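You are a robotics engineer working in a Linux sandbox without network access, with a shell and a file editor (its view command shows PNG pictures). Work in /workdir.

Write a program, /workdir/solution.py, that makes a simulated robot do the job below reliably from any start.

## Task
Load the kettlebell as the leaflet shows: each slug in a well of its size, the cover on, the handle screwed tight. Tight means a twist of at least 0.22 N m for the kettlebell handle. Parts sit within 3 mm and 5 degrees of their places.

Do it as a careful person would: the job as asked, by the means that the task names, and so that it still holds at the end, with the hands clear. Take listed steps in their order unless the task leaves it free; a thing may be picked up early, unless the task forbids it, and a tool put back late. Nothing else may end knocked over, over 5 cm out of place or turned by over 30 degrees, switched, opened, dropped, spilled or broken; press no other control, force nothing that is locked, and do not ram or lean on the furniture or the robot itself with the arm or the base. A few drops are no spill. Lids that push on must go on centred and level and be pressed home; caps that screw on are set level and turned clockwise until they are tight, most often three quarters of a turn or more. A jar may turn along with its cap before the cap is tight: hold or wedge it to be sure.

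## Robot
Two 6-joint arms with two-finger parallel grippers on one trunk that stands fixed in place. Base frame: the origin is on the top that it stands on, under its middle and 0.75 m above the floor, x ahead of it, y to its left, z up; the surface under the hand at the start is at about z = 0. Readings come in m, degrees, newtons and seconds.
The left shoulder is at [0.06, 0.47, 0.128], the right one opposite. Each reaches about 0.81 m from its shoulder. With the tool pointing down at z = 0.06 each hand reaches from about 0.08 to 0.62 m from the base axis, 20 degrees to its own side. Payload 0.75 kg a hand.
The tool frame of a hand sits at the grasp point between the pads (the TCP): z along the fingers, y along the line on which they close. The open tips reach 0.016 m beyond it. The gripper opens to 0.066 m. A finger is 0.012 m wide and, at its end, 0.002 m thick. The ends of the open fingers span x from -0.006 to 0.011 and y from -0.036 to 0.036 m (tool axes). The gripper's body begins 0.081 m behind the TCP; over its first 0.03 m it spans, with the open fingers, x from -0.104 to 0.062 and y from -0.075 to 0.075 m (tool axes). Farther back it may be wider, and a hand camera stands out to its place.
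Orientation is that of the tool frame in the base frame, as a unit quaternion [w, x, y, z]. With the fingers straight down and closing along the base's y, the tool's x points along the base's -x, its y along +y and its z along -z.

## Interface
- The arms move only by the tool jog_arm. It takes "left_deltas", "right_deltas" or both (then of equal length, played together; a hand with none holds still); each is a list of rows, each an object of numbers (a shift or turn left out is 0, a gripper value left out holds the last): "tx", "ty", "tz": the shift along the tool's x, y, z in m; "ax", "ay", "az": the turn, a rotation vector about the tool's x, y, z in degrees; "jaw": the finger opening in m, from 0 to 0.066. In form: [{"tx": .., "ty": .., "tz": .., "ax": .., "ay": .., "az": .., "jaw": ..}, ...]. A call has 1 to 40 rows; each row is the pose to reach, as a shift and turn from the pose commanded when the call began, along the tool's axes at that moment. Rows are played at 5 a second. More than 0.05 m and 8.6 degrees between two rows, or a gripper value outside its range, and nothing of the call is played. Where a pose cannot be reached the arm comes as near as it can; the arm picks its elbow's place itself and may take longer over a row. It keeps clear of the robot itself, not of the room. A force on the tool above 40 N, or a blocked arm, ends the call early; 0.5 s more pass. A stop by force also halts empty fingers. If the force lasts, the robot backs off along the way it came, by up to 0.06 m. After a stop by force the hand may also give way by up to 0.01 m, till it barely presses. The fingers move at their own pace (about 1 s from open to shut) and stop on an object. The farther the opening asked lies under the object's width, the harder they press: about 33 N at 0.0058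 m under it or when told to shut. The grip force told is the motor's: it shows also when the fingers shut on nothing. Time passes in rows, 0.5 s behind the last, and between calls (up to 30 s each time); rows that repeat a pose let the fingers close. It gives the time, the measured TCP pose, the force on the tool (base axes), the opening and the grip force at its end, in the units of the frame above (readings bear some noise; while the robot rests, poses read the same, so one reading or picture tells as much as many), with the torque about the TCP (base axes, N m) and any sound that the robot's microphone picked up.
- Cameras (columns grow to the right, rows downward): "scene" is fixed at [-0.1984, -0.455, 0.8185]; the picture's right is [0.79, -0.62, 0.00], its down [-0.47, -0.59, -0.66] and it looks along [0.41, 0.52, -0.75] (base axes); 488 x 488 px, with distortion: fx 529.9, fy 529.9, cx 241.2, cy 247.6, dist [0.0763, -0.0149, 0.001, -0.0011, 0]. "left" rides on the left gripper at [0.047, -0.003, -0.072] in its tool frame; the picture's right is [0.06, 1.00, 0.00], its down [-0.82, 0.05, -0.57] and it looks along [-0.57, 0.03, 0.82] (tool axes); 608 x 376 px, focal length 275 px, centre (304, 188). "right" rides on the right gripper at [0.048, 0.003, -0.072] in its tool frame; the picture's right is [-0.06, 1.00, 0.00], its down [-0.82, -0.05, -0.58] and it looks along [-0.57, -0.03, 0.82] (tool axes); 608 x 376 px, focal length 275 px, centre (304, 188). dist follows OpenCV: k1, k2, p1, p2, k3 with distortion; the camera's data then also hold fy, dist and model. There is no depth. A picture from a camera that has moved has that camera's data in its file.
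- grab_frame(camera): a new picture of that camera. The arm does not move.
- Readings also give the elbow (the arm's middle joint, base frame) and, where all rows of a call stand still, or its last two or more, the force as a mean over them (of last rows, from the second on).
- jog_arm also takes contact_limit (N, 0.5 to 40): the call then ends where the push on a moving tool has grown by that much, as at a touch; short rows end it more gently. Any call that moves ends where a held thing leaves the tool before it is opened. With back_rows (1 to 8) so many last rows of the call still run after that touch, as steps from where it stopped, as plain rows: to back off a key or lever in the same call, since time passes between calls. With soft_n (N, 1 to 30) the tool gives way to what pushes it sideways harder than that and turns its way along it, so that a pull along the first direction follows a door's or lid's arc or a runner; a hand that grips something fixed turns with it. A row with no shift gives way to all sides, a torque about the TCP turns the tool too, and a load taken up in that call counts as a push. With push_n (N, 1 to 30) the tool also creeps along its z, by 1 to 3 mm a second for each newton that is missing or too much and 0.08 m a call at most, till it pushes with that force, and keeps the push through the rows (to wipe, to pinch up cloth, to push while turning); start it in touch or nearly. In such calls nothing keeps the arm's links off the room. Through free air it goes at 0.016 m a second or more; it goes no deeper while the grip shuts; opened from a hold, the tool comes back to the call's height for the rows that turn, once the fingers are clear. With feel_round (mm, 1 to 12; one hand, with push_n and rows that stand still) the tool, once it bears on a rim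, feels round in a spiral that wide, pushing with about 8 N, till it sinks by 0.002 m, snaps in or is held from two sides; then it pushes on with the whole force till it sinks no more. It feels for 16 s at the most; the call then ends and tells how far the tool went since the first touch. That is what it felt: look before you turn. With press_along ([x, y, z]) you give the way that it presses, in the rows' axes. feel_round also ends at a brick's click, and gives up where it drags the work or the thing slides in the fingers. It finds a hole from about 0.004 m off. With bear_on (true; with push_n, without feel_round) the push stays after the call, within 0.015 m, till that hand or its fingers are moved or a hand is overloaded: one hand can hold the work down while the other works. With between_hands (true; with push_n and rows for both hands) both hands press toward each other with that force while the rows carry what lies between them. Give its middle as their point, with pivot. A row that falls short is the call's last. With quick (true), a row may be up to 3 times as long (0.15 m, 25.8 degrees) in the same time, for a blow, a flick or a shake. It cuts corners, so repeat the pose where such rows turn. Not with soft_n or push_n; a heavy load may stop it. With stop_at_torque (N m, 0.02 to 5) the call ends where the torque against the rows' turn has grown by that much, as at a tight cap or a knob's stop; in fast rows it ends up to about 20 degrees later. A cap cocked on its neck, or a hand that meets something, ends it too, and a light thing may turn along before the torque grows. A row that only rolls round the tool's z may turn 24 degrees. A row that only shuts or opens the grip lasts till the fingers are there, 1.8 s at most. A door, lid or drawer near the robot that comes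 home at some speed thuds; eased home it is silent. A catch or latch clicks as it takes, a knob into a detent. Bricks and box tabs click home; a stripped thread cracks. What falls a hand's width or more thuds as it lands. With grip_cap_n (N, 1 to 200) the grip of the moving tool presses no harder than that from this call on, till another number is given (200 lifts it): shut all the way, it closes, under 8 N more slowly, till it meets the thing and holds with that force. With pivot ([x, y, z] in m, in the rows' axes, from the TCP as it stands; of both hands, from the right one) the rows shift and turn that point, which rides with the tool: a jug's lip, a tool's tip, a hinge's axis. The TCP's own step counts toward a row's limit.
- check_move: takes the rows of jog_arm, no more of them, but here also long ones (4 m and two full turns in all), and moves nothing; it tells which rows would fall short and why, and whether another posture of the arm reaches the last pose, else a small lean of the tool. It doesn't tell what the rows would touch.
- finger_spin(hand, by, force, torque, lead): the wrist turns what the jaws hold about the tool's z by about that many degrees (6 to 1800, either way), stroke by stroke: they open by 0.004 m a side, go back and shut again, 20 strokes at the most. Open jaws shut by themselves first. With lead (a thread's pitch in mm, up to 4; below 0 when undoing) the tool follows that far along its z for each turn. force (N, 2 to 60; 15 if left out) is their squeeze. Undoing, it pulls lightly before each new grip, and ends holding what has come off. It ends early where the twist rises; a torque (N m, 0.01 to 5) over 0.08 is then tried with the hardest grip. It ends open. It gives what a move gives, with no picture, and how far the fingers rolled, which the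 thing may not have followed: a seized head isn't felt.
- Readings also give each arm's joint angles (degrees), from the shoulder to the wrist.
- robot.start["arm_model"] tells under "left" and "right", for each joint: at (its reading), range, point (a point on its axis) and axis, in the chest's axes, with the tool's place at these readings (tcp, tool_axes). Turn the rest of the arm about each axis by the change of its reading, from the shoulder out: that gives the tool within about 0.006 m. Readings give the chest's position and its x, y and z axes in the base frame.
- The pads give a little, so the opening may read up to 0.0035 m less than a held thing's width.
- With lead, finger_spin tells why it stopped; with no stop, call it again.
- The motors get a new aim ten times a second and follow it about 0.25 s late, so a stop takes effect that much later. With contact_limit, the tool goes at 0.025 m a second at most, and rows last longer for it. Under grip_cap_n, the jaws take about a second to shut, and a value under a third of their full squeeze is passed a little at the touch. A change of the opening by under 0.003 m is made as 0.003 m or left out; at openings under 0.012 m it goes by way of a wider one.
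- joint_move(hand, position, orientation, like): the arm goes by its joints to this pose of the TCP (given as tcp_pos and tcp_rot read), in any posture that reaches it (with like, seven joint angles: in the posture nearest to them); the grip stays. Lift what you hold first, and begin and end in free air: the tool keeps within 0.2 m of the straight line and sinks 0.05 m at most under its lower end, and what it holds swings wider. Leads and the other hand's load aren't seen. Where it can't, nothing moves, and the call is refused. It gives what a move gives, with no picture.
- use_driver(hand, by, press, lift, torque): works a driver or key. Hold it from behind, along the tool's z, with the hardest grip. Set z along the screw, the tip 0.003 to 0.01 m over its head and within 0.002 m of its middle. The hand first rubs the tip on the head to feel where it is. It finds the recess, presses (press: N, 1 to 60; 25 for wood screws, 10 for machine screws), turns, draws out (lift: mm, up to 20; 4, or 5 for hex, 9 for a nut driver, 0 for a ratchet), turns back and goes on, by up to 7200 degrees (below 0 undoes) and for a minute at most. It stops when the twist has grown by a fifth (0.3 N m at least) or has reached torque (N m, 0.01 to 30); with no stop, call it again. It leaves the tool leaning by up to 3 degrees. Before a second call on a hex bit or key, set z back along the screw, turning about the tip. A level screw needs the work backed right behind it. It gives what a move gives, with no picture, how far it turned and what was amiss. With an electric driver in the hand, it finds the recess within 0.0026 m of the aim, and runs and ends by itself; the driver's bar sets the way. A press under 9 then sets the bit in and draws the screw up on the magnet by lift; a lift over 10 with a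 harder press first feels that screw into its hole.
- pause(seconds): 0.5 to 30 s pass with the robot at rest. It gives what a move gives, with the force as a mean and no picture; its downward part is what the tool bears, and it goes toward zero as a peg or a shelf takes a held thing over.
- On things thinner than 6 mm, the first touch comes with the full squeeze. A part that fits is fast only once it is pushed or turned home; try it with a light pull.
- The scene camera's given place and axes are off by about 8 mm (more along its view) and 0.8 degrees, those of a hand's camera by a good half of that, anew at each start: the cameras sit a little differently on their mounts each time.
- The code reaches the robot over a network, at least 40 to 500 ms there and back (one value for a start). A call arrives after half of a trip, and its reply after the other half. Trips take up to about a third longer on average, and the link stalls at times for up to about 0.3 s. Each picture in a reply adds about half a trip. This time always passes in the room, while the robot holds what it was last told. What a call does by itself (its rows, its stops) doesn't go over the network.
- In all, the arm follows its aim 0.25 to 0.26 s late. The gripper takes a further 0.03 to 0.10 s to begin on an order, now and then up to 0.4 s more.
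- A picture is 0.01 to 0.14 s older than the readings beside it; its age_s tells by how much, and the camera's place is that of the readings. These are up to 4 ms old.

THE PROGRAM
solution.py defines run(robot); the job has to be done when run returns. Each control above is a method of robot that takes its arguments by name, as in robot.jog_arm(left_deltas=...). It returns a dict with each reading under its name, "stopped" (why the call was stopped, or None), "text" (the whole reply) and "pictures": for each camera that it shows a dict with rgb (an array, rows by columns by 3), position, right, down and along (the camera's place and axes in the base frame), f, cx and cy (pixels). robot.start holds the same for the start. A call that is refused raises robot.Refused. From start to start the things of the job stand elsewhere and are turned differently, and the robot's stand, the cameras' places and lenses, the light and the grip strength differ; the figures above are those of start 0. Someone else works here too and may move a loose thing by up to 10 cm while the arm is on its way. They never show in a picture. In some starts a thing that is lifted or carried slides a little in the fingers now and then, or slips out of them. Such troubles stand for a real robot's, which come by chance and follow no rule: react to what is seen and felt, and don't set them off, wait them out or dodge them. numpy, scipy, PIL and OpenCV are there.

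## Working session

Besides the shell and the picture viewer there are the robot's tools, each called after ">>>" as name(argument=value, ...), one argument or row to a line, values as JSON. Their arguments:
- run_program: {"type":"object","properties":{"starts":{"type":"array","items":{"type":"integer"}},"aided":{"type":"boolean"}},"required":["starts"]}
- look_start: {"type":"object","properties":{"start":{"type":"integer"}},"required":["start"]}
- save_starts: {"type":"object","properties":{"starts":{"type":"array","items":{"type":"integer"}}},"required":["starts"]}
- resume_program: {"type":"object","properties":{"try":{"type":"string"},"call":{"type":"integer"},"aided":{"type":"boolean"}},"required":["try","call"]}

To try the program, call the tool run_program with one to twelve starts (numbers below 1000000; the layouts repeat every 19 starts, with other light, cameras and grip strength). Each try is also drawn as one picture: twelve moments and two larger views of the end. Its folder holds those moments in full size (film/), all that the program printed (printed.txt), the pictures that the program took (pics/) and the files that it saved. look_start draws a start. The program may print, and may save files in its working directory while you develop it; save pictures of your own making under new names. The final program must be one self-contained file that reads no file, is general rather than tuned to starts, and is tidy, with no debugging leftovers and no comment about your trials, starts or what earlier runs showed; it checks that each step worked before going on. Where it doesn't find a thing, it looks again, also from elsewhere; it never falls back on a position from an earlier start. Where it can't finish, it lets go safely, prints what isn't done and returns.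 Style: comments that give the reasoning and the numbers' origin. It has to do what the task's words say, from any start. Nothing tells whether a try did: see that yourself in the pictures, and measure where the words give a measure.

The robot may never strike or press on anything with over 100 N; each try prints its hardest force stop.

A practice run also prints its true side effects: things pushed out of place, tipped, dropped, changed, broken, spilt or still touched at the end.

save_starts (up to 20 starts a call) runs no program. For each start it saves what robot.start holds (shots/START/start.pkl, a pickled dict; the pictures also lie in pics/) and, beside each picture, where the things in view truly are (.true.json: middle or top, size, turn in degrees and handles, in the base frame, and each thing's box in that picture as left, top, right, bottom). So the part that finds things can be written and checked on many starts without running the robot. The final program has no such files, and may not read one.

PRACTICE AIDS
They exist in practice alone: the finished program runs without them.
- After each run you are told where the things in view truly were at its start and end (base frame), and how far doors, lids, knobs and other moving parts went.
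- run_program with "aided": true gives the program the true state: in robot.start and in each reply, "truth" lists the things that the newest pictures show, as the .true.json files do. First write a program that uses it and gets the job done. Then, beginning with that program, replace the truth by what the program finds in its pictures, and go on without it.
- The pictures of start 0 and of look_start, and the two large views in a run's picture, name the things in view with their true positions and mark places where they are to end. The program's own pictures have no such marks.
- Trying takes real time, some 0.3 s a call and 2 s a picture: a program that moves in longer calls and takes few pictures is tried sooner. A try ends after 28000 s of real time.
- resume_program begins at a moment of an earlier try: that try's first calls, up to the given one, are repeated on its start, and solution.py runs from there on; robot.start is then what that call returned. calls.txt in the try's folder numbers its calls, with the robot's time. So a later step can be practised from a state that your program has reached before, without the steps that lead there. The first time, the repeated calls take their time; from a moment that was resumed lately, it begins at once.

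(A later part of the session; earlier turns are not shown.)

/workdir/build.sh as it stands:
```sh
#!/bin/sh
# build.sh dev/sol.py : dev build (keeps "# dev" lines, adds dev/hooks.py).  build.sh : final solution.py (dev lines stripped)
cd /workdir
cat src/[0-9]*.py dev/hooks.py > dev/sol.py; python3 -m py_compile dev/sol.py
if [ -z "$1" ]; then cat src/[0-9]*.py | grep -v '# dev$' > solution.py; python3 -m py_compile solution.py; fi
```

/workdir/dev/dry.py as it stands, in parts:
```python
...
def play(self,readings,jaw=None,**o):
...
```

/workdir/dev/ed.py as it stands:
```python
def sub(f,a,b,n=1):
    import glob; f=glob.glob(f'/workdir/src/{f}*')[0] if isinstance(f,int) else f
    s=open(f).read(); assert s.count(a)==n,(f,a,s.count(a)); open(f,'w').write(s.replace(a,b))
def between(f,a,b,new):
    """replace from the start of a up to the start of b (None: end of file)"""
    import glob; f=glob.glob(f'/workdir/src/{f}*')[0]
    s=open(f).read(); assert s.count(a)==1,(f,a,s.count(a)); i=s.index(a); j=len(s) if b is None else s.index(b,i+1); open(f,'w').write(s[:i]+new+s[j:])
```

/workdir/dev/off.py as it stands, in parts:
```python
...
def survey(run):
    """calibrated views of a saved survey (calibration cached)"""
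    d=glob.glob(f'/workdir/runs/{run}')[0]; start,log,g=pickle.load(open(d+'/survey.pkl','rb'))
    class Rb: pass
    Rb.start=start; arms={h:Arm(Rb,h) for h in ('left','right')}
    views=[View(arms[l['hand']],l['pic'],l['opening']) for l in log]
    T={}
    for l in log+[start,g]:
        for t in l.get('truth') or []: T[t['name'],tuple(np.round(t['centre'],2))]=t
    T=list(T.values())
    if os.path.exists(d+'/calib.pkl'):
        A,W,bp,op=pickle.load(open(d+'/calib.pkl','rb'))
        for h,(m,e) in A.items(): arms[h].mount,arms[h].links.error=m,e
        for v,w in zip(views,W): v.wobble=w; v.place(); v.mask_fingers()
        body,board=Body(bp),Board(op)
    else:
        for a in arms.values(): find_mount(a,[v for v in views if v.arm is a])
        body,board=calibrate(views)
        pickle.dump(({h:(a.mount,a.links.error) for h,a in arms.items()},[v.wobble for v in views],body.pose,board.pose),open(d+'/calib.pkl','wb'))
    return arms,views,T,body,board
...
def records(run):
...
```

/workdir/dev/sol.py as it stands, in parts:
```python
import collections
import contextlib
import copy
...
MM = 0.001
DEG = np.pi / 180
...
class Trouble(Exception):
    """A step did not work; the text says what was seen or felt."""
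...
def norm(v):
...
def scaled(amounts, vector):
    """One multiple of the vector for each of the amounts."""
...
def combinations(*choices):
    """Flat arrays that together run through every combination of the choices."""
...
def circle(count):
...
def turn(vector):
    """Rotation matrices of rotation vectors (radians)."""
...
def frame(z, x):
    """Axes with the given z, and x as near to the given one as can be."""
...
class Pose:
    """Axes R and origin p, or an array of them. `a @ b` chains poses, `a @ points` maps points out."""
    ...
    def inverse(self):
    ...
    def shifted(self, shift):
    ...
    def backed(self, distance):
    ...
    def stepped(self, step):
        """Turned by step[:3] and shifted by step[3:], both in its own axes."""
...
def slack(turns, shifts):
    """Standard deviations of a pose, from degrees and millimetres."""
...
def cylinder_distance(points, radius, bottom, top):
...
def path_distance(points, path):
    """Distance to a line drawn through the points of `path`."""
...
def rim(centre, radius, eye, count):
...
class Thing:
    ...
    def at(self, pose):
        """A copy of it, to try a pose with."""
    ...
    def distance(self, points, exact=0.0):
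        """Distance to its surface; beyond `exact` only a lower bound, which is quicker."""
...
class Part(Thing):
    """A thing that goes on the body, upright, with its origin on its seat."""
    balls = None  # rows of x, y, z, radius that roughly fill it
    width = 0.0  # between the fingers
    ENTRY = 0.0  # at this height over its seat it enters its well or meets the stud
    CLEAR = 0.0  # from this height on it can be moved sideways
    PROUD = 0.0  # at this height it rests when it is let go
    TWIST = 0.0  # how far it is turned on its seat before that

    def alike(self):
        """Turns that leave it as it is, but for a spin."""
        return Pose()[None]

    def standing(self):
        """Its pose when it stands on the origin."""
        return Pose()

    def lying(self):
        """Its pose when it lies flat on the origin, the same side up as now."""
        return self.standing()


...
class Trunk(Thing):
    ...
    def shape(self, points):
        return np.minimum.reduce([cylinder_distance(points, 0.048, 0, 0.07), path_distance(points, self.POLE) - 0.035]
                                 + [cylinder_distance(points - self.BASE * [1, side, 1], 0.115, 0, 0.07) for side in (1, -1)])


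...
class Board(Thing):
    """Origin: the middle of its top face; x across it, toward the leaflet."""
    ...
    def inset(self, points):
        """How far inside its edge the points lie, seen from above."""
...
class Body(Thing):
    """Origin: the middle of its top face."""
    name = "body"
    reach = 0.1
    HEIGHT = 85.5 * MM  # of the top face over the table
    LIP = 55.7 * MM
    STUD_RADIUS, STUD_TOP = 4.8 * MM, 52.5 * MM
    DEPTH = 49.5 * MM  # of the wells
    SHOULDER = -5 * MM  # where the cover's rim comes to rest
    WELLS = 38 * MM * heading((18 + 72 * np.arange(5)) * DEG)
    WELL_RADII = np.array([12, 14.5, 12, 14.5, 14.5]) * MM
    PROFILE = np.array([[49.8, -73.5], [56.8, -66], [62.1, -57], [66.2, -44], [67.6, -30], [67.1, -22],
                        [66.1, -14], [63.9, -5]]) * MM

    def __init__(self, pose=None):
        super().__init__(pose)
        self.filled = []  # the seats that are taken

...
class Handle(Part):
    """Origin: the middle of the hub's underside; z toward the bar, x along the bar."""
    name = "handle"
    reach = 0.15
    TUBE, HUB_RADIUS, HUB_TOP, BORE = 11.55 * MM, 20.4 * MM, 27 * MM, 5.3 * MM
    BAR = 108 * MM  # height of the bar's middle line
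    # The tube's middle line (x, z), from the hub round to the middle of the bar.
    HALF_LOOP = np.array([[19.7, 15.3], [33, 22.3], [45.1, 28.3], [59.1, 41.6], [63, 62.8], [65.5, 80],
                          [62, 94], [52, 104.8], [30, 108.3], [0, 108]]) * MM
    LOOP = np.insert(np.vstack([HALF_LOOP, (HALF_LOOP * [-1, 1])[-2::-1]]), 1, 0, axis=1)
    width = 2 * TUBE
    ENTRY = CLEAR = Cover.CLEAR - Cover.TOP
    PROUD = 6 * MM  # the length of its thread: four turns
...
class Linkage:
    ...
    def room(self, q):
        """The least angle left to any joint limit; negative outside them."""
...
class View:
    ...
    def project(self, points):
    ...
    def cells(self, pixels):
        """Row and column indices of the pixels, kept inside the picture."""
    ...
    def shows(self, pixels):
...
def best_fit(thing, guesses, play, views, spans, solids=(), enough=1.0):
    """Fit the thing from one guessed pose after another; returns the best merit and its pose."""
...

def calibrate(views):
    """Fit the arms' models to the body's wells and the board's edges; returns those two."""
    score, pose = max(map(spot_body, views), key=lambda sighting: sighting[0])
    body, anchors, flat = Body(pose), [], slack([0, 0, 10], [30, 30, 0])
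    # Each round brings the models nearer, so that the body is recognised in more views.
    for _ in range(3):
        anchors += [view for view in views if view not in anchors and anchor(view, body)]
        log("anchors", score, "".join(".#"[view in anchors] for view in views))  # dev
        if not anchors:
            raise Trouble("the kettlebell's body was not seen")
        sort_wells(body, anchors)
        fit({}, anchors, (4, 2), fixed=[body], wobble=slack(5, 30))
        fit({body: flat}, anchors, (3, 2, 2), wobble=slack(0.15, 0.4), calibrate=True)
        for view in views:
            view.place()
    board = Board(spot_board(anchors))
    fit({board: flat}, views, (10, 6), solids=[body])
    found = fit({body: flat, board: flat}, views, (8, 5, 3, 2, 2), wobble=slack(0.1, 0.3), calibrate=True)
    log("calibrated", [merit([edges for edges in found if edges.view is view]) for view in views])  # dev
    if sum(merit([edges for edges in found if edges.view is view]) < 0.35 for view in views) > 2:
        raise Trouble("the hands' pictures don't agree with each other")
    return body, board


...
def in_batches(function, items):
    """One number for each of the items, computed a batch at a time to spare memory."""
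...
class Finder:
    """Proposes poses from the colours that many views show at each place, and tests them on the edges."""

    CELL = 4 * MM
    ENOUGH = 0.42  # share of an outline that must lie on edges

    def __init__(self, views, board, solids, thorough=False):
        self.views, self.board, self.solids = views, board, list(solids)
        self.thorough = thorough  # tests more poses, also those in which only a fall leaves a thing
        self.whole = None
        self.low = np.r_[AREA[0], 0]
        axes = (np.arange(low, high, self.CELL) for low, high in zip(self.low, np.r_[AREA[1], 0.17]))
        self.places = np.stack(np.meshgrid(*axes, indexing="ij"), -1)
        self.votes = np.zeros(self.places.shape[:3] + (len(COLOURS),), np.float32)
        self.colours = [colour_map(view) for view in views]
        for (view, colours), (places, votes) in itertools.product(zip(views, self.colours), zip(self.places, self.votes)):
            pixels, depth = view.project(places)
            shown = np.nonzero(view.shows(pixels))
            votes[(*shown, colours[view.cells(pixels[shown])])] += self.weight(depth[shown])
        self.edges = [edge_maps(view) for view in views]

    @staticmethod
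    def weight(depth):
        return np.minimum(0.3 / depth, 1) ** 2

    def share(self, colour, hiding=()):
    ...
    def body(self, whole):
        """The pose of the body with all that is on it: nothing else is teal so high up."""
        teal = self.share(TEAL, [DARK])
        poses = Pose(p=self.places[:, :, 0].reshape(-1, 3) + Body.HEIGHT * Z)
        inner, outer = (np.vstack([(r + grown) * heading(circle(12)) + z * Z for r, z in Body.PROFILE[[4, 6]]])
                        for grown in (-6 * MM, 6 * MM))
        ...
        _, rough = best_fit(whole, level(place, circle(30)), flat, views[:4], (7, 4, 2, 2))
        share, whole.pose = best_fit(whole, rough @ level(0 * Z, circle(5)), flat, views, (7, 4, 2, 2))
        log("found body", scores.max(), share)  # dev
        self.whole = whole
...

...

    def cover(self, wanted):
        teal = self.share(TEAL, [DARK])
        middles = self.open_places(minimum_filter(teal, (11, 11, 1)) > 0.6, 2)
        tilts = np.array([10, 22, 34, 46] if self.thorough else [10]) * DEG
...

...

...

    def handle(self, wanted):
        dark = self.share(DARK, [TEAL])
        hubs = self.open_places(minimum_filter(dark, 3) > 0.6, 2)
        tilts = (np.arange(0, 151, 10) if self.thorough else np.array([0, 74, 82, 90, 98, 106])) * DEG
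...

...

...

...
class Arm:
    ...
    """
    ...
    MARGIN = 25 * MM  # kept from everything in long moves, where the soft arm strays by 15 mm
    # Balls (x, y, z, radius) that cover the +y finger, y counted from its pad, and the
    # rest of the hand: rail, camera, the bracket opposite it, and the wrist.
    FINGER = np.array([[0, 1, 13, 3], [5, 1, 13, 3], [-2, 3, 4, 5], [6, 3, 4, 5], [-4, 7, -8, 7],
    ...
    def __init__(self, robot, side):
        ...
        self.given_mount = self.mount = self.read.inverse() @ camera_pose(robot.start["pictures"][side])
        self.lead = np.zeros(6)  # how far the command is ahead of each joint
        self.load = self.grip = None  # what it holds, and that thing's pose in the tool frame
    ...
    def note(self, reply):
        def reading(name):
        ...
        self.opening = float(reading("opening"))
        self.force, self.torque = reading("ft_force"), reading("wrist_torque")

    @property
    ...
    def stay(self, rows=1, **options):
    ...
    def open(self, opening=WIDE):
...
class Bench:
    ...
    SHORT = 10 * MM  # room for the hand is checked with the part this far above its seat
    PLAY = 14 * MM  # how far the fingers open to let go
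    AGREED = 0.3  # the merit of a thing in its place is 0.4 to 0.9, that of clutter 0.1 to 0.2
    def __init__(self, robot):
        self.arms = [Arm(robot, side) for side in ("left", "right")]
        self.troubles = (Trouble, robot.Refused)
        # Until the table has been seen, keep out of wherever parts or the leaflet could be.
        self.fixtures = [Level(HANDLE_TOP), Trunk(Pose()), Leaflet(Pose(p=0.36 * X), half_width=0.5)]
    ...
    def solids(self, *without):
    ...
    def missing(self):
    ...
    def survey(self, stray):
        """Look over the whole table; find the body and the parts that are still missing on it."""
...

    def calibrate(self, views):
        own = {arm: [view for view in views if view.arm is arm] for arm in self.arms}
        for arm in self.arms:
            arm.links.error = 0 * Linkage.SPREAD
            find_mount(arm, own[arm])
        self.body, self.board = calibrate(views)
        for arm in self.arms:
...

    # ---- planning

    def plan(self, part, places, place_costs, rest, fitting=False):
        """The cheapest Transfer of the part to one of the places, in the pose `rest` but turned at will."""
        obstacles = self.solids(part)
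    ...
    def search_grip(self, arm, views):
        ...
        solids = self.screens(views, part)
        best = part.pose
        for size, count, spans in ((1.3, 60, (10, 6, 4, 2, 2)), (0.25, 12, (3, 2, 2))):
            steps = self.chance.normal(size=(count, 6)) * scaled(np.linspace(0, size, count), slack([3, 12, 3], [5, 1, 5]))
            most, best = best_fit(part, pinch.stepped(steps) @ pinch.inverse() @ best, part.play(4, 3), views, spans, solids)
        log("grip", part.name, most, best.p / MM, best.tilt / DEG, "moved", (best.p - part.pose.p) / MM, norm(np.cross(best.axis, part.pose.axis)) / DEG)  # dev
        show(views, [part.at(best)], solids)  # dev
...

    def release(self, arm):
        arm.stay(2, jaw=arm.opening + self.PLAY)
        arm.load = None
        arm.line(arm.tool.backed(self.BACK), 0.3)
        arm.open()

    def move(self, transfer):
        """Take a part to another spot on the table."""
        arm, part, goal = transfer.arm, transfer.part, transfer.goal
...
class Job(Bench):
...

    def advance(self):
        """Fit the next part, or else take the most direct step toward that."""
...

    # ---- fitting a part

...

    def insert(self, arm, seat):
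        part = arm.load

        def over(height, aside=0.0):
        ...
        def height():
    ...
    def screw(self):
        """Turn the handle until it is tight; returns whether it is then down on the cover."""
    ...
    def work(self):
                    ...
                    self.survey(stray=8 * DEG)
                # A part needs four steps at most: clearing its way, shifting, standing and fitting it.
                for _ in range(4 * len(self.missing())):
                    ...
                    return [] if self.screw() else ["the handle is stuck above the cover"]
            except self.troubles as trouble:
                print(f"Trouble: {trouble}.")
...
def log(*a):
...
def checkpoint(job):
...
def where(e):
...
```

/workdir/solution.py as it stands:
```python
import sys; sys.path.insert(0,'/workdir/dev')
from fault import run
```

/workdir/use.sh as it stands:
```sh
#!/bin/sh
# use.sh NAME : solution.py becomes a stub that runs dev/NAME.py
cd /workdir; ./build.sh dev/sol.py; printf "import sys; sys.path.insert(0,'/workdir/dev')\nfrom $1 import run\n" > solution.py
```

View /workdir/v/a.jpg

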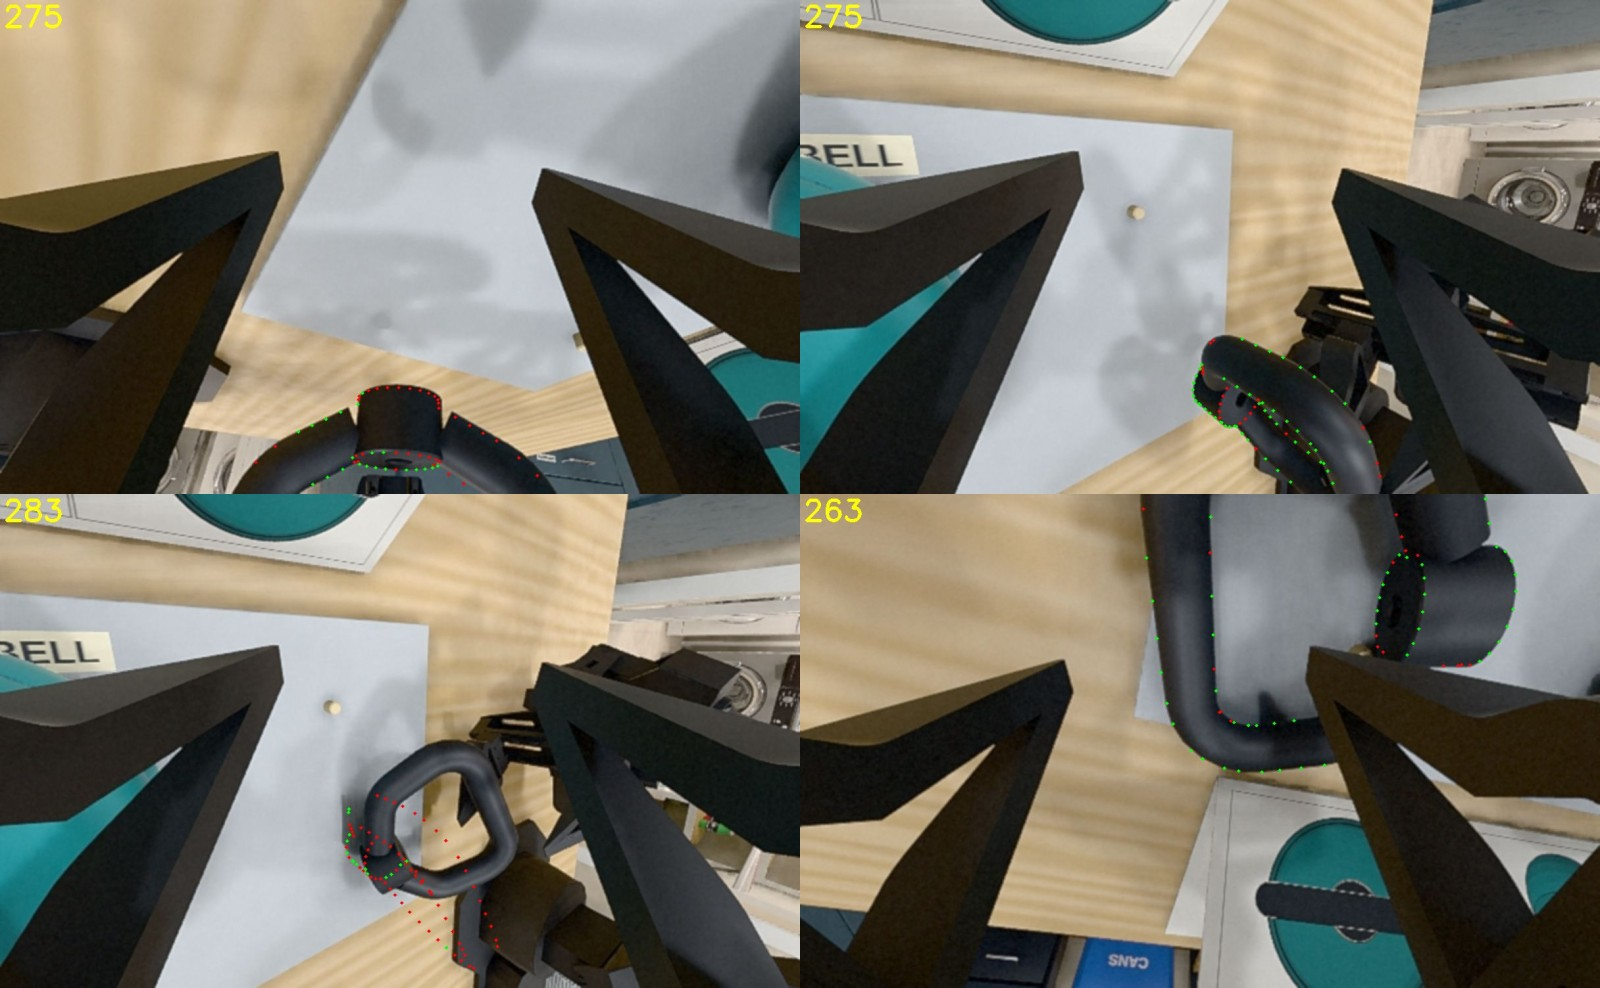

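```bash
cd /workdir/dev && python3 - <<'E'
from ed import *
sub(70,'''    def release(self, arm):
        arm.stay(2, jaw=arm.opening + self.PLAY)
''','''    def release(self, arm):
        """Open as wide as there is room for: the soft arm sinks as it lets go, and no finger may drag the load."""
        openings = np.minimum(arm.opening + self.PLAY * np.array([3, 2, 1]), Arm.WIDE)
        gaps = np.array([arm.gaps(arm.angles, self.solids(arm.load), opening) for opening in openings])
        roomy = (gaps > np.minimum(gaps[-1] - 1 * MM, 12 * MM)).all(1)
        arm.stay(3, jaw=openings[roomy.argmax()])
        log("release", openings[roomy.argmax()] / MM, arm.opening / MM)  # dev
''')
sub(70,"# how far the fingers open to let go","# how far the fingers open at least to let go")
E
cd ..; grep -n "TROUBLE" -A12 runs/019_start62/log.txt | grep -v creep | cut -c1-250 | head -30
```

```text
164:204 TROUBLE injected drop advance>fit_part>insert>measure2
165-240 found body 0.32 0.31
166-240 seated? cover 0.11
167-240 SURVEY [0.29 -0.012 0.086] [[han [0.38 -0.19 0.012] 0 0.75]]
168-241 look left az 60.0 el 50.0 0.24 -0.30 [15.0 -13.0 124.6 24.7 94.6 -54.3]
169-243 look left az 330.0 el 50.0 0.24 -0.30 [57.7 16.0 88.7 -1.06 110.6 -99.0]
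170-245 look left az 30.0 el 50.0 0.24 0.050 [61.8 15.5 85.0 2.17 81.7 -89.7]
171-247 look left az 120.0 el 50.0 0.24 0.050 [81.5 -2.16 108.3 1.58 71.0 20.1]
172-249 look left az 150.0 el 50.0 0.24 -0.30 [48.8 1.72 102.6 -6.58 54.9 21.2]
173-251 look left az 60.0 el 50.0 0.24 0.050 [30.5 31.3 60.0 2.11 91.1 -90.4]
174-253 look left az 315.0 el 50.0 0.24 -0.30 [36.9 34.4 59.1 -22.6 114.1 -139.1]
175-255 look left az 45.0 el 50.0 0.29 0.050 [6.06 26.8 62.3 -7.72 110.6 -107.8]
176-258 look right az 315.0 el 50.0 0.24 -0.30 [9.86 -26.5 133.2 13.0 96.1 -99.7]
--
243:339 TROUBLE injected drop advance>fit_part>insert>measure2
244-340    >> heard: thud
245-377 found body 0.42 0.85
246-377 seated? handle 0.10
247-377 SURVEY [0.29 -0.012 0.086] [[han [0.015 0.10 0.023] 96 0.80]]
248-377 PICK handle [14.9 104.2 23.1] tilt 96.0 cost 3.63 left lean 0.048 96.0 open 53.1 to [282.6 190.8 12.0] 0.000
249-380 refit handle 0.70 [14.1 105.2 23.4] 94.7 moved [-0.83 0.97 0.24] 1.31
254-385 shut 23.7 19.8 [0.076 -0.29 -0.039 -0.46 -1.31 0.69]
255-386 lifted 23.7 [-1.10 0.40 -7.40]
```

```bash
cd /workdir; for d in runs/019_*; do grep " stroke " $d/log.txt | awk '{printf "%s/%s ", $4-$3, $6}'; echo; done; tail -22 runs/019_start63/log.txt | cut -c1-260
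```

```text
147.25/-0.050 231.7/-0.070 234.6/-0.042 232/-0.071 234.1/-0.032 232.5/-0.051 233/-0.070 235.7/-0.063 109.5/in 
297.6/-0.079 233.7/-0.034 235/-0.049 230.6/-0.045 230.8/-0.057 234.5/-0.071 230.6/-0.065 143.3/in 
232.4/-0.064 230.6/-0.019 232.2/-0.031 233.7/-0.041 230.3/-0.051 233.3/-0.036 232.1/-0.081 205.4/in 
257.5/-0.030 230.8/-0.050 230/-0.081 231.9/-0.040 230.5/-0.019 231.3/-0.010 229.3/-0.019 229.6/in 
252.2/-0.021 233.9/-0.045 233/-0.036 231.7/-0.044 233.4/-0.045 231.5/-0.011 233.9/-0.055 230.6/in 
342    creep [-0.78 -2.11 -12.8] 0.87 [1.90 6.80 4.00] -0.030
343    creep [-0.96 -0.68 -1.29] 0.64 [1.90 9.30 4.20] -1.93
344 stroke -83.1 148.2 None -0.010 [1.30 3.90 0.80] [-0.22 0.98 -2.24]
347 body 0.80 0.20 [-0.042 0.12] [[-0.008 0.000 0.019 -0.016 1.01 -0.10]]
347    truth [[body [184.0 -33.0 75.0] -91.0 0] [handle [184.0 -33.0 189.0] -28.0 0]]
348    creep [-0.19 0.90 -44.8] 0.84 [0.80 1.30 1.00] 0.000
349    creep [-0.18 -2.80 -5.84] 0.99 [3.00 10.1 4.50] -5.36
350    creep [1.72 0.13 -1.17] 0.28 [2.10 9.70 3.50] -5.64
353 stroke -82.0 147.3 None -0.019 [-0.60 -2.40 -1.80] [-1.47 -0.44 1.90]
356 body 0.78 4.26 [-0.057 -0.032] [[-0.019 -0.028 0.012 -0.097 0.80 0.091]]
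356    truth [[body [184.0 -33.0 75.0] -91.0 0] [handle [184.0 -33.0 188.0] 157.0 0]]
357    creep [0.091 3.52 -51.3] 0.97 [-0.40 -2.30 -0.20] 0.000
358    creep [-1.21 -1.76 -11.8] 0.66 [1.80 9.70 4.60] -1.00
359    creep [-0.68 -0.24 -0.63] 0.22 [3.20 9.70 4.50] -3.33
362    >> stopped in row 14 (right hand): the torque grew by the amount asked; the commanded pose is now the measured one
363    >> stopped in row 4 (right hand): the torque grew by the amount asked; the commanded pose is now the measured one
363 stroke -87.0 142.6 stopped in row 4 (right hand): the torque grew by the amount asked; the commanded pose is now the measured one -0.019 [0.70 0.000 0.000] [-4.33 1.05 3.16]
365 look right az 330.0 el 20.0 0.20 0.050 [47.2 35.2 59.4 31.0 113.5 -80.9]
367 look right az 240.0 el 20.0 0.20 0.35 [67.8 -13.8 127.0 32.3 48.0 1.41]
369 on body handle 0.52 0.81 [-0.12 0.27 41.2] 0.48 moved [-0.12 0.27 0.93] 5.73
369 sits True [-0.12 0.27 0.93] 0.48
369    truth [[body [180.0 -30.0 75.0] -97.0 0] [handle [180.0 -30.0 188.0] -16.0 0]]
```

```bash
cd /workdir; cat > dev/t3.py <<'E'
from off import *
for d in sorted(glob.glob('/workdir/runs/01[89]_*')):
    out=[]
    for c,n,k,r in records(d.split('/')[-1]):
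        if n=='jog_arm' and r['stopped']:
            s='left' if 'left_deltas' in k else 'right'; out.append((c,r[s+'_wrist_torque'][2],r[s+'_joint angles'][-1],round(float(norm(np.array(r[s+'_ft_force']))))))
    print(d[-11:],out)
E
python3 dev/t3.py
```

```text
018_start48 [(439, 0.04, 116.2, 5), (440, 0.09, 116.6, 8)]
018_start60 [(452, -0.03, 83.4, 3), (453, -0.01, 84.5, 6)]
018_start61 [(419, 0.0, 11.7, 6), (420, 0.0, 11.4, 6)]
018_start62 []
018_start63 []
018_start64 []
019_start48 [(323, -0.02, 23.0, 5), (324, -0.04, 23.5, 4)]
019_start59 [(329, -0.02, -59.2, 5), (330, -0.05, -59.8, 4)]
019_start62 [(488, -0.02, 117.6, 1), (489, 0.03, 119.3, 1)]
019_start63 [(362, -0.02, 141.0, 2), (363, 0.02, 142.5, 1)]
019_start64 [(429, 0.04, 145.2, 5), (430, 0.02, 146.1, 7)]
```

```bash
cd /workdir; sed -n '326,334p' runs/019_start59/calls.txt | cut -c1-120; cat > dev/tq.py <<'E'
def run(robot):
    for k in range(9):
        r=robot.jog_arm(right_deltas=[{"az":1.0}]*3)
        p=robot.grab_frame(camera='scene')
        print(r['right_joint angles'][-1],r['right_wrist_torque'][2],[(t['name'][11:],t['yaw']) for t in p['truth'] if t['name'][11:] in('handle','body')])
E
./use.sh tq
```

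```text
326 694.1 s jog_arm
327 694.9 s jog_arm
328 703.6 s jog_arm
329 708.1 s jog_arm
330 709.3 s jog_arm
331 710.5 s jog_arm
332 712.0 s jog_arm
333 715.4 s jog_arm
334 715.5 s grab_frame
```

>>> resume_program(
  try="019_start59",
  call=330,
  aided=true,
)

```text
start 59: the program ran to its end; ended at 722 s after 18 calls; force stops 0; side effects: none; picture: runs/020_start59/film.png
truly, at the start (base frame, m): kettlebell body middle [0.333, 0.02, 0.075], turned -91.0 degrees; thick steel slug middle [0.267, 0.24, 0.046], turned -90.0 degrees; thin brass slug middle [0.278, 0.197, 0.046], turned -39.0 degrees; thick steel slug middle [0.422, 0.206, 0.046], turned 130.0 degrees; thick steel slug middle [0.411, 0.143, 0.046], turned 177.0 degrees; thin brass slug middle [0.491, 0.183, 0.046], turned -74.0 degrees; kettlebell cover middle [0.261, -0.196, 0.033], turned -178.0 degrees; kettlebell handle middle [0.441, -0.146, 0.074], turned -91.0 degrees; kettlebell board middle [0.373, 0.02, 0.011], turned -91.0 degrees; kettlebell leaflet middle [0.624, 0.016, 0.133], turned -91.0 degrees; red gym shorts middle [0.536, 0.478, 0.032], its own corners (two of the hem, then the upper outer ends) [[0.494, 0.488, 0.001], [0.501, 0.364, 0.002], [0.607, 0.36, 0.006], [0.634, 0.488, 0.002]], the middle of its top edge [0.563, 0.403, 0.001], 18% lying open
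truly, at the end (base frame, m): kettlebell body middle [0.333, 0.02, 0.075], turned -91.0 degrees; thick steel slug middle [0.371, 0.02, 0.07], turned -92.0 degrees; thin brass slug middle [0.345, -0.016, 0.07], turned -57.0 degrees; thick steel slug middle [0.302, 0.042, 0.07], turned 104.0 degrees; thick steel slug middle [0.302, -0.002, 0.07], turned 60.0 degrees; thin brass slug middle [0.346, 0.055, 0.07], turned -89.0 degrees; kettlebell cover middle [0.333, 0.019, 0.103], turned -132.0 degrees; kettlebell handle middle [0.333, 0.02, 0.188], turned -66.0 degrees; kettlebell board middle [0.373, 0.02, 0.011], turned -91.0 degrees; kettlebell leaflet middle [0.624, 0.016, 0.133], turned -91.0 degrees
2.6 0.04 [('body', -91.0), ('handle', -66.0)]
3.5 0.01 [('body', -91.0), ('handle', -66.0)]
4.3 0.0 [('body', -91.0), ('handle', -66.0)]
5.5 0.01 [('body', -91.0), ('handle', -66.0)]
6.5 0.06 [('body', -91.0), ('handle', -66.0)]
7.3 -0.02 [('body', -91.0), ('handle', -66.0)]
8.4 0.03 [('body', -91.0), ('handle', -66.0)]
9.3 -0.01 [('body', -91.0), ('handle', -66.0)]
10.4 0.01 [('body', -91.0), ('handle', -66.0)]
```

>>> resume_program(
  try="019_start59",
  call=329,
  aided=true,
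)

```text
start 59: the program ran to its end; ended at 721 s after 18 calls; force stops 0; side effects: bell handle is still touched; picture: runs/021_start59/film.png
truly, at the start (base frame, m): kettlebell body middle [0.333, 0.02, 0.075], turned -91.0 degrees; thick steel slug middle [0.267, 0.24, 0.046], turned -90.0 degrees; thin brass slug middle [0.278, 0.197, 0.046], turned -39.0 degrees; thick steel slug middle [0.422, 0.206, 0.046], turned 130.0 degrees; thick steel slug middle [0.411, 0.143, 0.046], turned 177.0 degrees; thin brass slug middle [0.491, 0.183, 0.046], turned -74.0 degrees; kettlebell cover middle [0.261, -0.196, 0.033], turned -178.0 degrees; kettlebell handle middle [0.441, -0.146, 0.074], turned -91.0 degrees; kettlebell board middle [0.373, 0.02, 0.011], turned -91.0 degrees; kettlebell leaflet middle [0.624, 0.016, 0.133], turned -91.0 degrees; red gym shorts middle [0.536, 0.478, 0.032], its own corners (two of the hem, then the upper outer ends) [[0.494, 0.488, 0.001], [0.501, 0.364, 0.002], [0.607, 0.36, 0.006], [0.634, 0.488, 0.002]], the middle of its top edge [0.563, 0.403, 0.001], 18% lying open
truly, at the end (base frame, m): kettlebell body middle [0.333, 0.02, 0.075], turned -91.0 degrees; thick steel slug middle [0.371, 0.02, 0.07], turned -92.0 degrees; thin brass slug middle [0.345, -0.016, 0.07], turned -57.0 degrees; thick steel slug middle [0.302, 0.042, 0.07], turned 104.0 degrees; thick steel slug middle [0.302, -0.003, 0.07], turned 60.0 degrees; thin brass slug middle [0.346, 0.055, 0.07], turned -89.0 degrees; kettlebell cover middle [0.333, 0.019, 0.103], turned -132.0 degrees; kettlebell handle middle [0.333, 0.02, 0.188], turned -66.0 degrees; kettlebell board middle [0.373, 0.02, 0.011], turned -91.0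 degrees; kettlebell leaflet middle [0.624, 0.016, 0.133], turned -91.0 degrees
2.6 -0.01 [('body', -91.0), ('handle', -66.0)]
3.4 0.01 [('body', -91.0), ('handle', -66.0)]
4.5 0.02 [('body', -91.0), ('handle', -66.0)]
5.4 0.02 [('body', -91.0), ('handle', -66.0)]
6.5 -0.01 [('body', -91.0), ('handle', -66.0)]
7.4 -0.02 [('body', -91.0), ('handle', -66.0)]
8.4 -0.02 [('body', -91.0), ('handle', -66.0)]
9.5 0.02 [('body', -91.0), ('handle', -66.0)]
10.5 0.03 [('body', -91.0), ('handle', -66.0)]
```

```bash
cd /workdir; cat > dev/t3.py <<'E'
from off import *
for c,n,k,r in records('019_start59'):
    if 326<=c<=332: print(c,n,r['time_s'],len(k.get('right_deltas',[])),len(k.get('left_deltas',[])),r['right_joint angles'][-1],r['left_joint angles'][-1],r['stopped'])
E
python3 dev/t3.py; sed -i 's/right_/left_/g' dev/tq.py
```

```text
326 jog_arm 694.1 0 1 1.7 83.6 None
327 jog_arm 694.9 0 1 1.7 82.8 None
328 jog_arm 703.6 0 40 1.7 -16.6 None
329 jog_arm 708.1 0 40 1.7 -59.2 stopped in row 19 (left hand): the torque grew by the amount asked; the commanded pose is now the measured one
330 jog_arm 709.3 0 14 1.7 -59.8 stopped in row 4 (left hand): the torque grew by the amount asked; the commanded pose is now the measured one
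331 jog_arm 710.5 0 3 1.7 -9.7 None
332 jog_arm 712.0 0 4 1.7 -9.5 None
```

>>> resume_program(
  try="019_start59",
  call=329,
  aided=true,
)

```text
start 59: the program ran to its end; ended at 721 s after 18 calls; force stops 0; side effects: bell handle is still touched; picture: runs/022_start59/film.png
truly, at the start (base frame, m): kettlebell body middle [0.333, 0.02, 0.075], turned -91.0 degrees; thick steel slug middle [0.267, 0.24, 0.046], turned -90.0 degrees; thin brass slug middle [0.278, 0.197, 0.046], turned -39.0 degrees; thick steel slug middle [0.422, 0.206, 0.046], turned 130.0 degrees; thick steel slug middle [0.411, 0.143, 0.046], turned 177.0 degrees; thin brass slug middle [0.491, 0.183, 0.046], turned -74.0 degrees; kettlebell cover middle [0.261, -0.196, 0.033], turned -178.0 degrees; kettlebell handle middle [0.441, -0.146, 0.074], turned -91.0 degrees; kettlebell board middle [0.373, 0.02, 0.011], turned -91.0 degrees; kettlebell leaflet middle [0.624, 0.016, 0.133], turned -91.0 degrees; red gym shorts middle [0.536, 0.478, 0.032], its own corners (two of the hem, then the upper outer ends) [[0.494, 0.488, 0.001], [0.501, 0.364, 0.002], [0.607, 0.36, 0.006], [0.634, 0.488, 0.002]], the middle of its top edge [0.563, 0.403, 0.001], 18% lying open
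truly, at the end (base frame, m): kettlebell body middle [0.333, 0.02, 0.075], turned -91.0 degrees; kettlebell cover middle [0.333, 0.019, 0.103], turned -133.0 degrees; kettlebell handle middle [0.333, 0.02, 0.188], turned -70.0 degrees; kettlebell board middle [0.373, 0.02, 0.011], turned -91.0 degrees; kettlebell leaflet middle [0.624, 0.016, 0.133], turned -91.0 degrees
-59.4 0.07 [('body', -91.0), ('handle', -66.0)]
-59.6 0.34 [('body', -91.0), ('handle', -66.0)]
-59.9 0.56 [('body', -91.0), ('handle', -66.0)]
-60.7 0.64 [('body', -91.0), ('handle', -66.0)]
-61.2 0.66 [('body', -91.0), ('handle', -67.0)]
-62.1 0.71 [('body', -91.0), ('handle', -68.0)]
-62.9 0.77 [('body', -91.0), ('handle', -69.0)]
-63.8 0.88 [('body', -91.0), ('handle', -70.0)]
-64.5 0.88 [('body', -91.0), ('handle', -70.0)]
```

```bash
cd /workdir; grep -H "TROUBLE" runs/0*/log.txt | grep -v "injected\|018_start6[234]" | cut -c6-130; grep -H Trouble runs/015*/printed.txt | sort | uniq -c; python3 -c "import pyflakes" ; python3 - <<'E'
import re,collections,glob
s=''.join(l for f in sorted(glob.glob('/workdir/src/[0-9]*.py')) for l in open(f) if not l.rstrip().endswith('# dev'))
import ast
t=ast.parse(s); names=collections.Counter()
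for n in ast.walk(t):
    if isinstance(n,ast.Name) and isinstance(n.ctx,ast.Load): names[n.id]+=1
    if isinstance(n,ast.Attribute) and isinstance(n.ctx,ast.Load): names[n.attr]+=1
for n in ast.walk(t):
    if isinstance(n,(ast.FunctionDef,ast.ClassDef)) and not names[n.name] and not n.name.startswith('__'): print('unused def',n.name)
    if isinstance(n,(ast.Name,ast.Attribute)) and isinstance(n.ctx,ast.Store):
        k=getattr(n,'id',None) or n.attr
        if not names[k] and k!='_': print('unused',k,n.lineno)
    if isinstance(n,ast.FunctionDef):
        ld={x.id for x in ast.walk(n) if isinstance(x,ast.Name) and isinstance(x.ctx,ast.Load)}
        st={x.id for x in ast.walk(n) if isinstance(x,ast.Name) and isinstance(x.ctx,ast.Store)}|{a.arg for a in n.args.args}
        u=st-ld-{'_','self'}
        if u: print(n.name,u)
print(max(map(len,s.split('\n'))),sum(len(l)>120 for l in s.split('\n')))
E
```

```text
013_start41/log.txt:190 TROUBLE the cover is not where it was advance>fit_part>pick
013_start44/log.txt:90 TROUBLE the steel slug slipped out of the fingers advance>fit_part>pick>line>follow
014_start39/log.txt:123 TROUBLE no steel slug was found advance
014_start49/log.txt:215 TROUBLE the handle is not where it was advance>move>pick
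017_start46/log.txt:125 TROUBLE the brass slug is not where it was advance>move>pick
017_start59/log.txt:107 TROUBLE the steel slug is not in its place advance>fit_part
017_start59/log.txt:273 TROUBLE no cover was found advance
017_start59/log.txt:339 TROUBLE no cover was found advance
017_start59/log.txt:407 TROUBLE no cover was found advance
017_start59/log.txt:475 TROUBLE no cover was found advance
017_start59/log.txt:543 TROUBLE no cover was found advance
017_start59/log.txt:611 TROUBLE no cover was found advance
017_start59/log.txt:670 TROUBLE the cover is not in its place advance>fit_part
018_start48/log.txt:259 TROUBLE the fingers missed the handle advance>move>pick
018_start48/log.txt:343 TROUBLE the handle is not in its place advance>fit_part
019_start64/log.txt:283 TROUBLE the handle did not stay as it was put advance>move
      5 runs/015_start46/printed.txt:Trouble: no brass slug was found.
      3 runs/015_start46/printed.txt:Trouble: no steel slug was found.
      2 runs/015_start46/printed.txt:Trouble: the kettlebell's body was not found.
calibrate {'score'}
edges {'view'}
edges {'view'}
edges {'view'}
edges {'view'}
edges {'view'}
edges {'view'}
body {'share'}
unused force 1290
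unused torque 1290
127 14Traceback (most recent call last):
  File "<string>", line 1, in <module>
    import pyflakes
ModuleNotFoundError: No module named 'pyflakes'
```

```bash
cd /workdir; python3 - <<'E'
import glob,json,collections
c=collections.Counter(); F=[]
for f in glob.glob('runs/*/pics/000_left.json')+glob.glob('runs/*/pics/000_right.json')+glob.glob('shots/*/pics/000_left.json'):
    j=json.load(open(f)); c[tuple(sorted(j))]+=1; F.append((j['f'],j['cx'],j['cy']))
print(c); print(min(F),max(F))
E
cd dev; python3 - <<'E'
from ed import *
sub(10,'''import collections
''','''"""Load the kettlebell: three steel slugs, two brass slugs, the cover, and the handle screwed tight.

The wells leave half a millimetre of play, while the soft arms are millimetres and
degrees off their readings. So both hands first take pictures all over the table.
Fitting the known outlines of the body and the board to them calibrates each arm, and
the same pictures show where the parts are. A part that lies is stood up first. Over
its seat it is measured again in the hand, then lowered, let go and looked at. After
any trouble the hands put down what they hold, and the work goes on from a new survey.

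Lengths are in metres and angles in radians, unless a name or comment says otherwise.
"""

import collections
''')
sub(50,'''    score, pose = max(map(spot_body''','''    _, pose = max(map(spot_body''')
sub(50,'''log("anchors", score, ''','''log("anchors", ''')
sub(50,'''def calibrate(views):''','''def fit_arms(views):''')
sub(70,'''self.body, self.board = calibrate(views)''','''self.body, self.board = fit_arms(views)''')
sub(70,'''    def calibrate(self, views):
''','''    def calibrate(self, views):
        """Find each camera's mount and colour cast and each arm's errors, and with them body and board."""
''')
sub(55,'''        share, whole.pose = best_fit''','''        _, whole.pose = best_fit''')
sub(55,'''scores.max(), share)  # dev''','''scores.max(), _)  # dev''')
sub(55,'''        self.whole = None
''','''        self.whole = None  # the body with what is on it; it has to be found first
''')
sub(60,'''        self.force, self.torque = reading("ft_force"), reading("wrist_torque")
''','''        self.force, self.torque = reading("ft_force"), reading("wrist_torque")  # dev
''')
sub(60,'''        self.lead = np.zeros(6)  # how far''','''        self.grey = None  # the board's colour in this hand's camera
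        self.lead = np.zeros(6)  # how far''')
sub(70,'''        self.troubles = (Trouble, robot.Refused)
''','''        self.troubles = (Trouble, robot.Refused, ValueError)  # the last: a fit with nothing to go on
''')
between(80,'''    def advance(self):''','''    # ---- fitting a part''','''    def next_step(self, name):
        """The action and Transfer that fit a part of this name, or else lead most directly to that."""
        checkpoint(self)  # dev
        parts = [part for part in self.loose if part.name == name]
        if not parts:
            raise Trouble(f"no {name} was found")
        for planner, action in ((self.plan_fitting, self.fit_part), (self.plan_standing, self.move),
                                (self.plan_shifting, self.move), (self.plan_clearing, self.move)):
            transfers = list(filter(None, map(planner, parts)))
            if transfers:
                return action, min(transfers, key=lambda transfer: transfer.cost)
        raise Trouble(f"the {name} can't be reached")

    def advance(self):
        """Fit the next part. That may take clearing two neighbours away, shifting it and standing it up."""
        name = self.missing()[0].name
        for _ in range(5):
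            action, transfer = self.next_step(name)
            action(transfer)
            if transfer.part in self.fitted:
                return
        raise Trouble(f"the {name} can't be got into the hand the right way")

''')
between(80,'''                # A part needs four steps''','''            except self.troubles as trouble''','''                while self.missing():
                    self.advance()
                return [] if self.screw() else ["the handle is stuck above the cover"]
''')
E
cd ..; ./build.sh; awk 'length>120 {print FILENAME": "FNR": "$0}' src/*.py | grep -v '# dev$'
```

```text
Counter({('age_s', 'along', 'cx', 'cy', 'down', 'f', 'position', 'right'): 118})
(274.8, 304.0, 188.0) (274.8, 304.0, 188.0)
src/20_things.py: 115:                                  + [cylinder_distance(points - self.BASE * [1, side, 1], 0.115, 0, 0.07) for side in (1, -1)])
src/20_things.py: 293:         pieces = [(lathe_outline(self.PROFILE, eye, 48), FROM_TEAL), (rim(self.TOP * Z, self.BOSS_RADIUS, eye, 24), ANY)]
src/20_things.py: 296:             pieces += [(rim(0 * Z, self.PROFILE[0, 0], eye, 48), FROM_TEAL), (rim(self.TOP * Z, self.BORE, eye, 12), TO_TEAL)]
src/20_things.py: 355:         holds = np.array([[0, 108, 0, 0], [15, 108, 0, 0.8], [-15, 108, 0, 0.8], [62, 57, 100, 2.5], [-62, 57, -100, 2.5]])
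src/55_parts.py: 57:         for (view, colours), (places, votes) in itertools.product(zip(views, self.colours), zip(self.places, self.votes)):
src/55_parts.py: 88:         return in_batches(lambda some: np.min([solid.distance(some, exact=0.02) for solid in self.solids], axis=0), points)
src/55_parts.py: 152:         x, y, yaw = combinations(np.arange(0.13, 0.3, 0.004), np.arange(-0.12, 0.121, 0.01), np.arange(-16, 17, 2) * DEG)
src/55_parts.py: 230:         place, yaw = combinations(np.arange(len(places)), circle(30)[:1 if tilt == 0 else 15 if tilt > 85 * DEG else 30])
src/70_bench.py: 159:         poses = Pose(frame(sight, Z + 0.01 * X) @ turn(scaled(roll, Z)), eyes) @ Pose(frame(gaze, Y), arm.mount.p).inverse()
src/70_bench.py: 276:         stations = [tools, turned.backed(0.02), turned.backed(self.BACK), tools.shifted(rise / 2 * Z), tools.shifted(rise * Z)]
src/70_bench.py: 284:             cost[usable] = np.where(gaps.min(-1) > 0, 1.5 * tight + np.maximum(1 - room[usable] / (15 * DEG), 0) ** 2, np.inf)
src/70_bench.py: 298:         flat = np.minimum(np.abs(self.board.inset(places)), norm(places - self.board.pose @ Board.PEG) - 0.01) > footprint
src/70_bench.py: 349:             steps = self.chance.normal(size=(count, 6)) * scaled(np.linspace(0, size, count), slack([3, 12, 3], [5, 1, 5]))
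src/70_bench.py: 350:             most, best = best_fit(part, pinch.stepped(steps) @ pinch.inverse() @ best, part.play(4, 3), views, spans, solids)
```

```bash
cd /workdir/dev; python3 - <<'E'
from ed import *
sub(20,'''        return np.minimum.reduce([cylinder_distance(points, 0.048, 0, 0.07), path_distance(points, self.POLE) - 0.035]
                                 + [cylinder_distance(points - self.BASE * [1, side, 1], 0.115, 0, 0.07) for side in (1, -1)])
''','''        foot, pole = cylinder_distance(points, 0.048, 0, 0.07), path_distance(points, self.POLE) - 0.035
        bases = [cylinder_distance(points - self.BASE * [1, side, 1], 0.115, 0, 0.07) for side in (1, -1)]
        return np.minimum.reduce([foot, pole, *bases])
''')
sub(20,'''FROM_TEAL), (rim(self.TOP * Z, self.BOSS_RADIUS''','''FROM_TEAL),
                  (rim(self.TOP * Z, self.BOSS_RADIUS''')
sub(20,'''FROM_TEAL), (rim(self.TOP * Z, self.BORE''','''FROM_TEAL),
                       (rim(self.TOP * Z, self.BORE''')
sub(20,'''[-15, 108, 0, 0.8], [62''','''[-15, 108, 0, 0.8],
                          [62''')
sub(20,'''    TUBE, HUB_RADIUS, HUB_TOP, BORE = 11.55 * MM, 20.4 * MM, 27 * MM, 5.3 * MM''','''    TUBE, HUB_RADIUS, HUB_TOP = 11.55 * MM, 20.4 * MM, 27 * MM''')
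sub(20,'''    """A thing that goes on the body, upright, with its origin on its seat."""''','''    """A thing that goes on the body, upright, with its origin on its seat.

    `fitting_grips` and `moving_grips` give tool poses in its frame, each with a cost,
    for putting it on the body and for putting it elsewhere on the table.
    """''')
sub(20,'''    WELLS = 38 * MM''','''    # The wells, three large and two small, and the side wall as radius and height.
    WELLS = 38 * MM''')
sub(55,'''        for (view, colours), (places, votes) in itertools.product(zip(views, self.colours), zip(self.places, self.votes)):
            pixels, depth = view.project(places)
            shown = np.nonzero(view.shows(pixels))
            votes[(*shown, colours[view.cells(pixels[shown])])] += self.weight(depth[shown])
''','''        for view, colours in zip(views, self.colours):
            for places, votes in zip(self.places, self.votes):
                pixels, depth = view.project(places)
                shown = np.nonzero(view.shows(pixels))
                votes[(*shown, colours[view.cells(pixels[shown])])] += self.weight(depth[shown])
''')
sub(55,'''    def weight(depth):
''','''    def weight(depth):
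        """Beyond 0.3 m a view counts less, by the number of pixels that a thing covers."""
''')
sub(55,'''        return in_batches(lambda some: np.min([solid.distance(some, exact=0.02) for solid in self.solids], axis=0), points)
''','''        """The distance from each point to the nearest of the things found so far."""
        return in_batches(lambda some: np.min([solid.distance(some, exact=0.02) for solid in self.solids], 0), points)
''')
sub(55,'''np.arange(-0.12, 0.121, 0.01), np.arange(-16, 17, 2) * DEG)''','''np.arange(-0.12, 0.121, 0.01),
                                 np.arange(-16, 17, 2) * DEG)''')
sub(55,'''        place, yaw = combinations(np.arange(len(places)), circle(30)[:1 if tilt == 0 else 15 if tilt > 85 * DEG else 30])
''','''        distinct = 1 if tilt == 0 else 15 if tilt > 85 * DEG else 30  # of 30 headings
        place, yaw = combinations(np.arange(len(places)), circle(30)[:distinct])
''')
sub(55,'''    def cover(self, wanted):
''','''    def cover(self, wanted):
        """Teal on rings just inside its surface, and not on rings just outside."""
''')
sub(55,'''    def handle(self, wanted):
''','''    def handle(self, wanted):
        """Dark all along its loop, and not within it."""
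''')
sub(55,'''ENOUGH = 0.42  # share of an outline that must lie on edges''','''ENOUGH = 0.42  # share of an outline that must lie on edges: chance gives up to 0.35, a real part over 0.5''')
sub(70,'''        poses = Pose(frame(sight, Z + 0.01 * X) @ turn(scaled(roll, Z)), eyes) @ Pose(frame(gaze, Y), arm.mount.p).inverse()
        angles = arm.links.angles(poses)
''','''        aimed = Pose(frame(sight, Z + 0.01 * X) @ turn(scaled(roll, Z)), eyes)
        angles = arm.links.angles(aimed @ Pose(frame(gaze, Y), arm.mount.p).inverse())
''')
sub(70,'''turned.backed(self.BACK), tools.shifted(rise / 2''','''turned.backed(self.BACK),
                    tools.shifted(rise / 2''')
sub(70,'''            cost[usable] = np.where(gaps.min(-1) > 0, 1.5 * tight + np.maximum(1 - room[usable] / (15 * DEG), 0) ** 2, np.inf)
''','''            strained = np.maximum(1 - room[usable] / (15 * DEG), 0) ** 2
            cost[usable] = np.where(gaps.min(-1) > 0, 1.5 * tight + strained, np.inf)
''')
sub(70,'''        flat = np.minimum(np.abs(self.board.inset(places)), norm(places - self.board.pose @ Board.PEG) - 0.01) > footprint
''','''        to_peg = norm(places - self.board.pose @ Board.PEG) - 0.01
        flat = np.minimum(np.abs(self.board.inset(places)), to_peg) > footprint
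''')
sub(70,'''        best = part.pose
        for size, count, spans in ((1.3, 60, (10, 6, 4, 2, 2)), (0.25, 12, (3, 2, 2))):
            steps = self.chance.normal(size=(count, 6)) * scaled(np.linspace(0, size, count), slack([3, 12, 3], [5, 1, 5]))
            most, best = best_fit(part, pinch.stepped(steps) @ pinch.inverse() @ best, part.play(4, 3), views, spans, solids)
''','''        best, slip = part.pose, slack([3, 12, 3], [5, 1, 5])  # it is freest in the pads' plane
        for size, count, spans in ((1.3, 60, (10, 6, 4, 2, 2)), (0.25, 12, (3, 2, 2))):
            steps = self.chance.normal(size=(count, 6)) * scaled(np.linspace(0, size, count), slip)
            guesses = pinch.stepped(steps) @ pinch.inverse() @ best
            most, best = best_fit(part, guesses, part.play(4, 3), views, spans, solids)
''')
sub(70,'''    # ---- planning

''','''    # ---- planning
    # Costs have no unit: 1 is about what a joint at its limit or a gap of 1.5 mm is worth.

''')
sub(80,'''    def insert(self, arm, seat):
''','''    def insert(self, arm, seat):
        """Lower the load into its well or over the stud; if it stays on the rim, lift it and measure again."""
''')
sub(60,'''    # Balls (x, y, z, radius) that cover the +y finger, y counted from its pad, and the
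    # rest of the hand: rail, camera, the bracket opposite it, and the wrist.''','''    # Balls (x, y, z, radius) that cover the +y finger, y counted from its pad, and the rest of the
    # hand: rail, camera, the bracket opposite it, and the wrist. From the gripper's data and pictures.''')
E
cd ..; sed -i 's/body,board=calibrate(views)/body,board=fit_arms(views)/' dev/off.py; ./build.sh; awk 'length>120' solution.py; grep -n "log(\|truth\|show(\|STATE\|checkpoint\|Proxy\|\.force\|\.torque\b" solution.py; wc solution.py; cd dev; OMP_NUM_THREADS=1 python3 collect.py 017_start59; python3 dry.py 017_start59 014_start49; cp -r ../src /tmp/src_023
```

```text
  2096  13106 104281 solution.py
59 7 86 68 82 71 78 78 68 2.6 | 0.53 0.90 0.22 144720 0 34 0.5
start59 stL24>24:0.1 stL24>24:0.2 stL24>24:0.5 brL24>24:0.1 brL18>18:0.8 coR25>16:1.4 haR29>30:1.3 128 256 5
start49 stR24>24:0.1 stL24>24:0.1 stR24>24:0.2 brR24>24:0.1 brL40>50:1.4 brL24>24:0.2 coR16>8:0.7 haL16>11_:5.2 haL36>61:4.4 haL19>19:0.9 176 381 15
```

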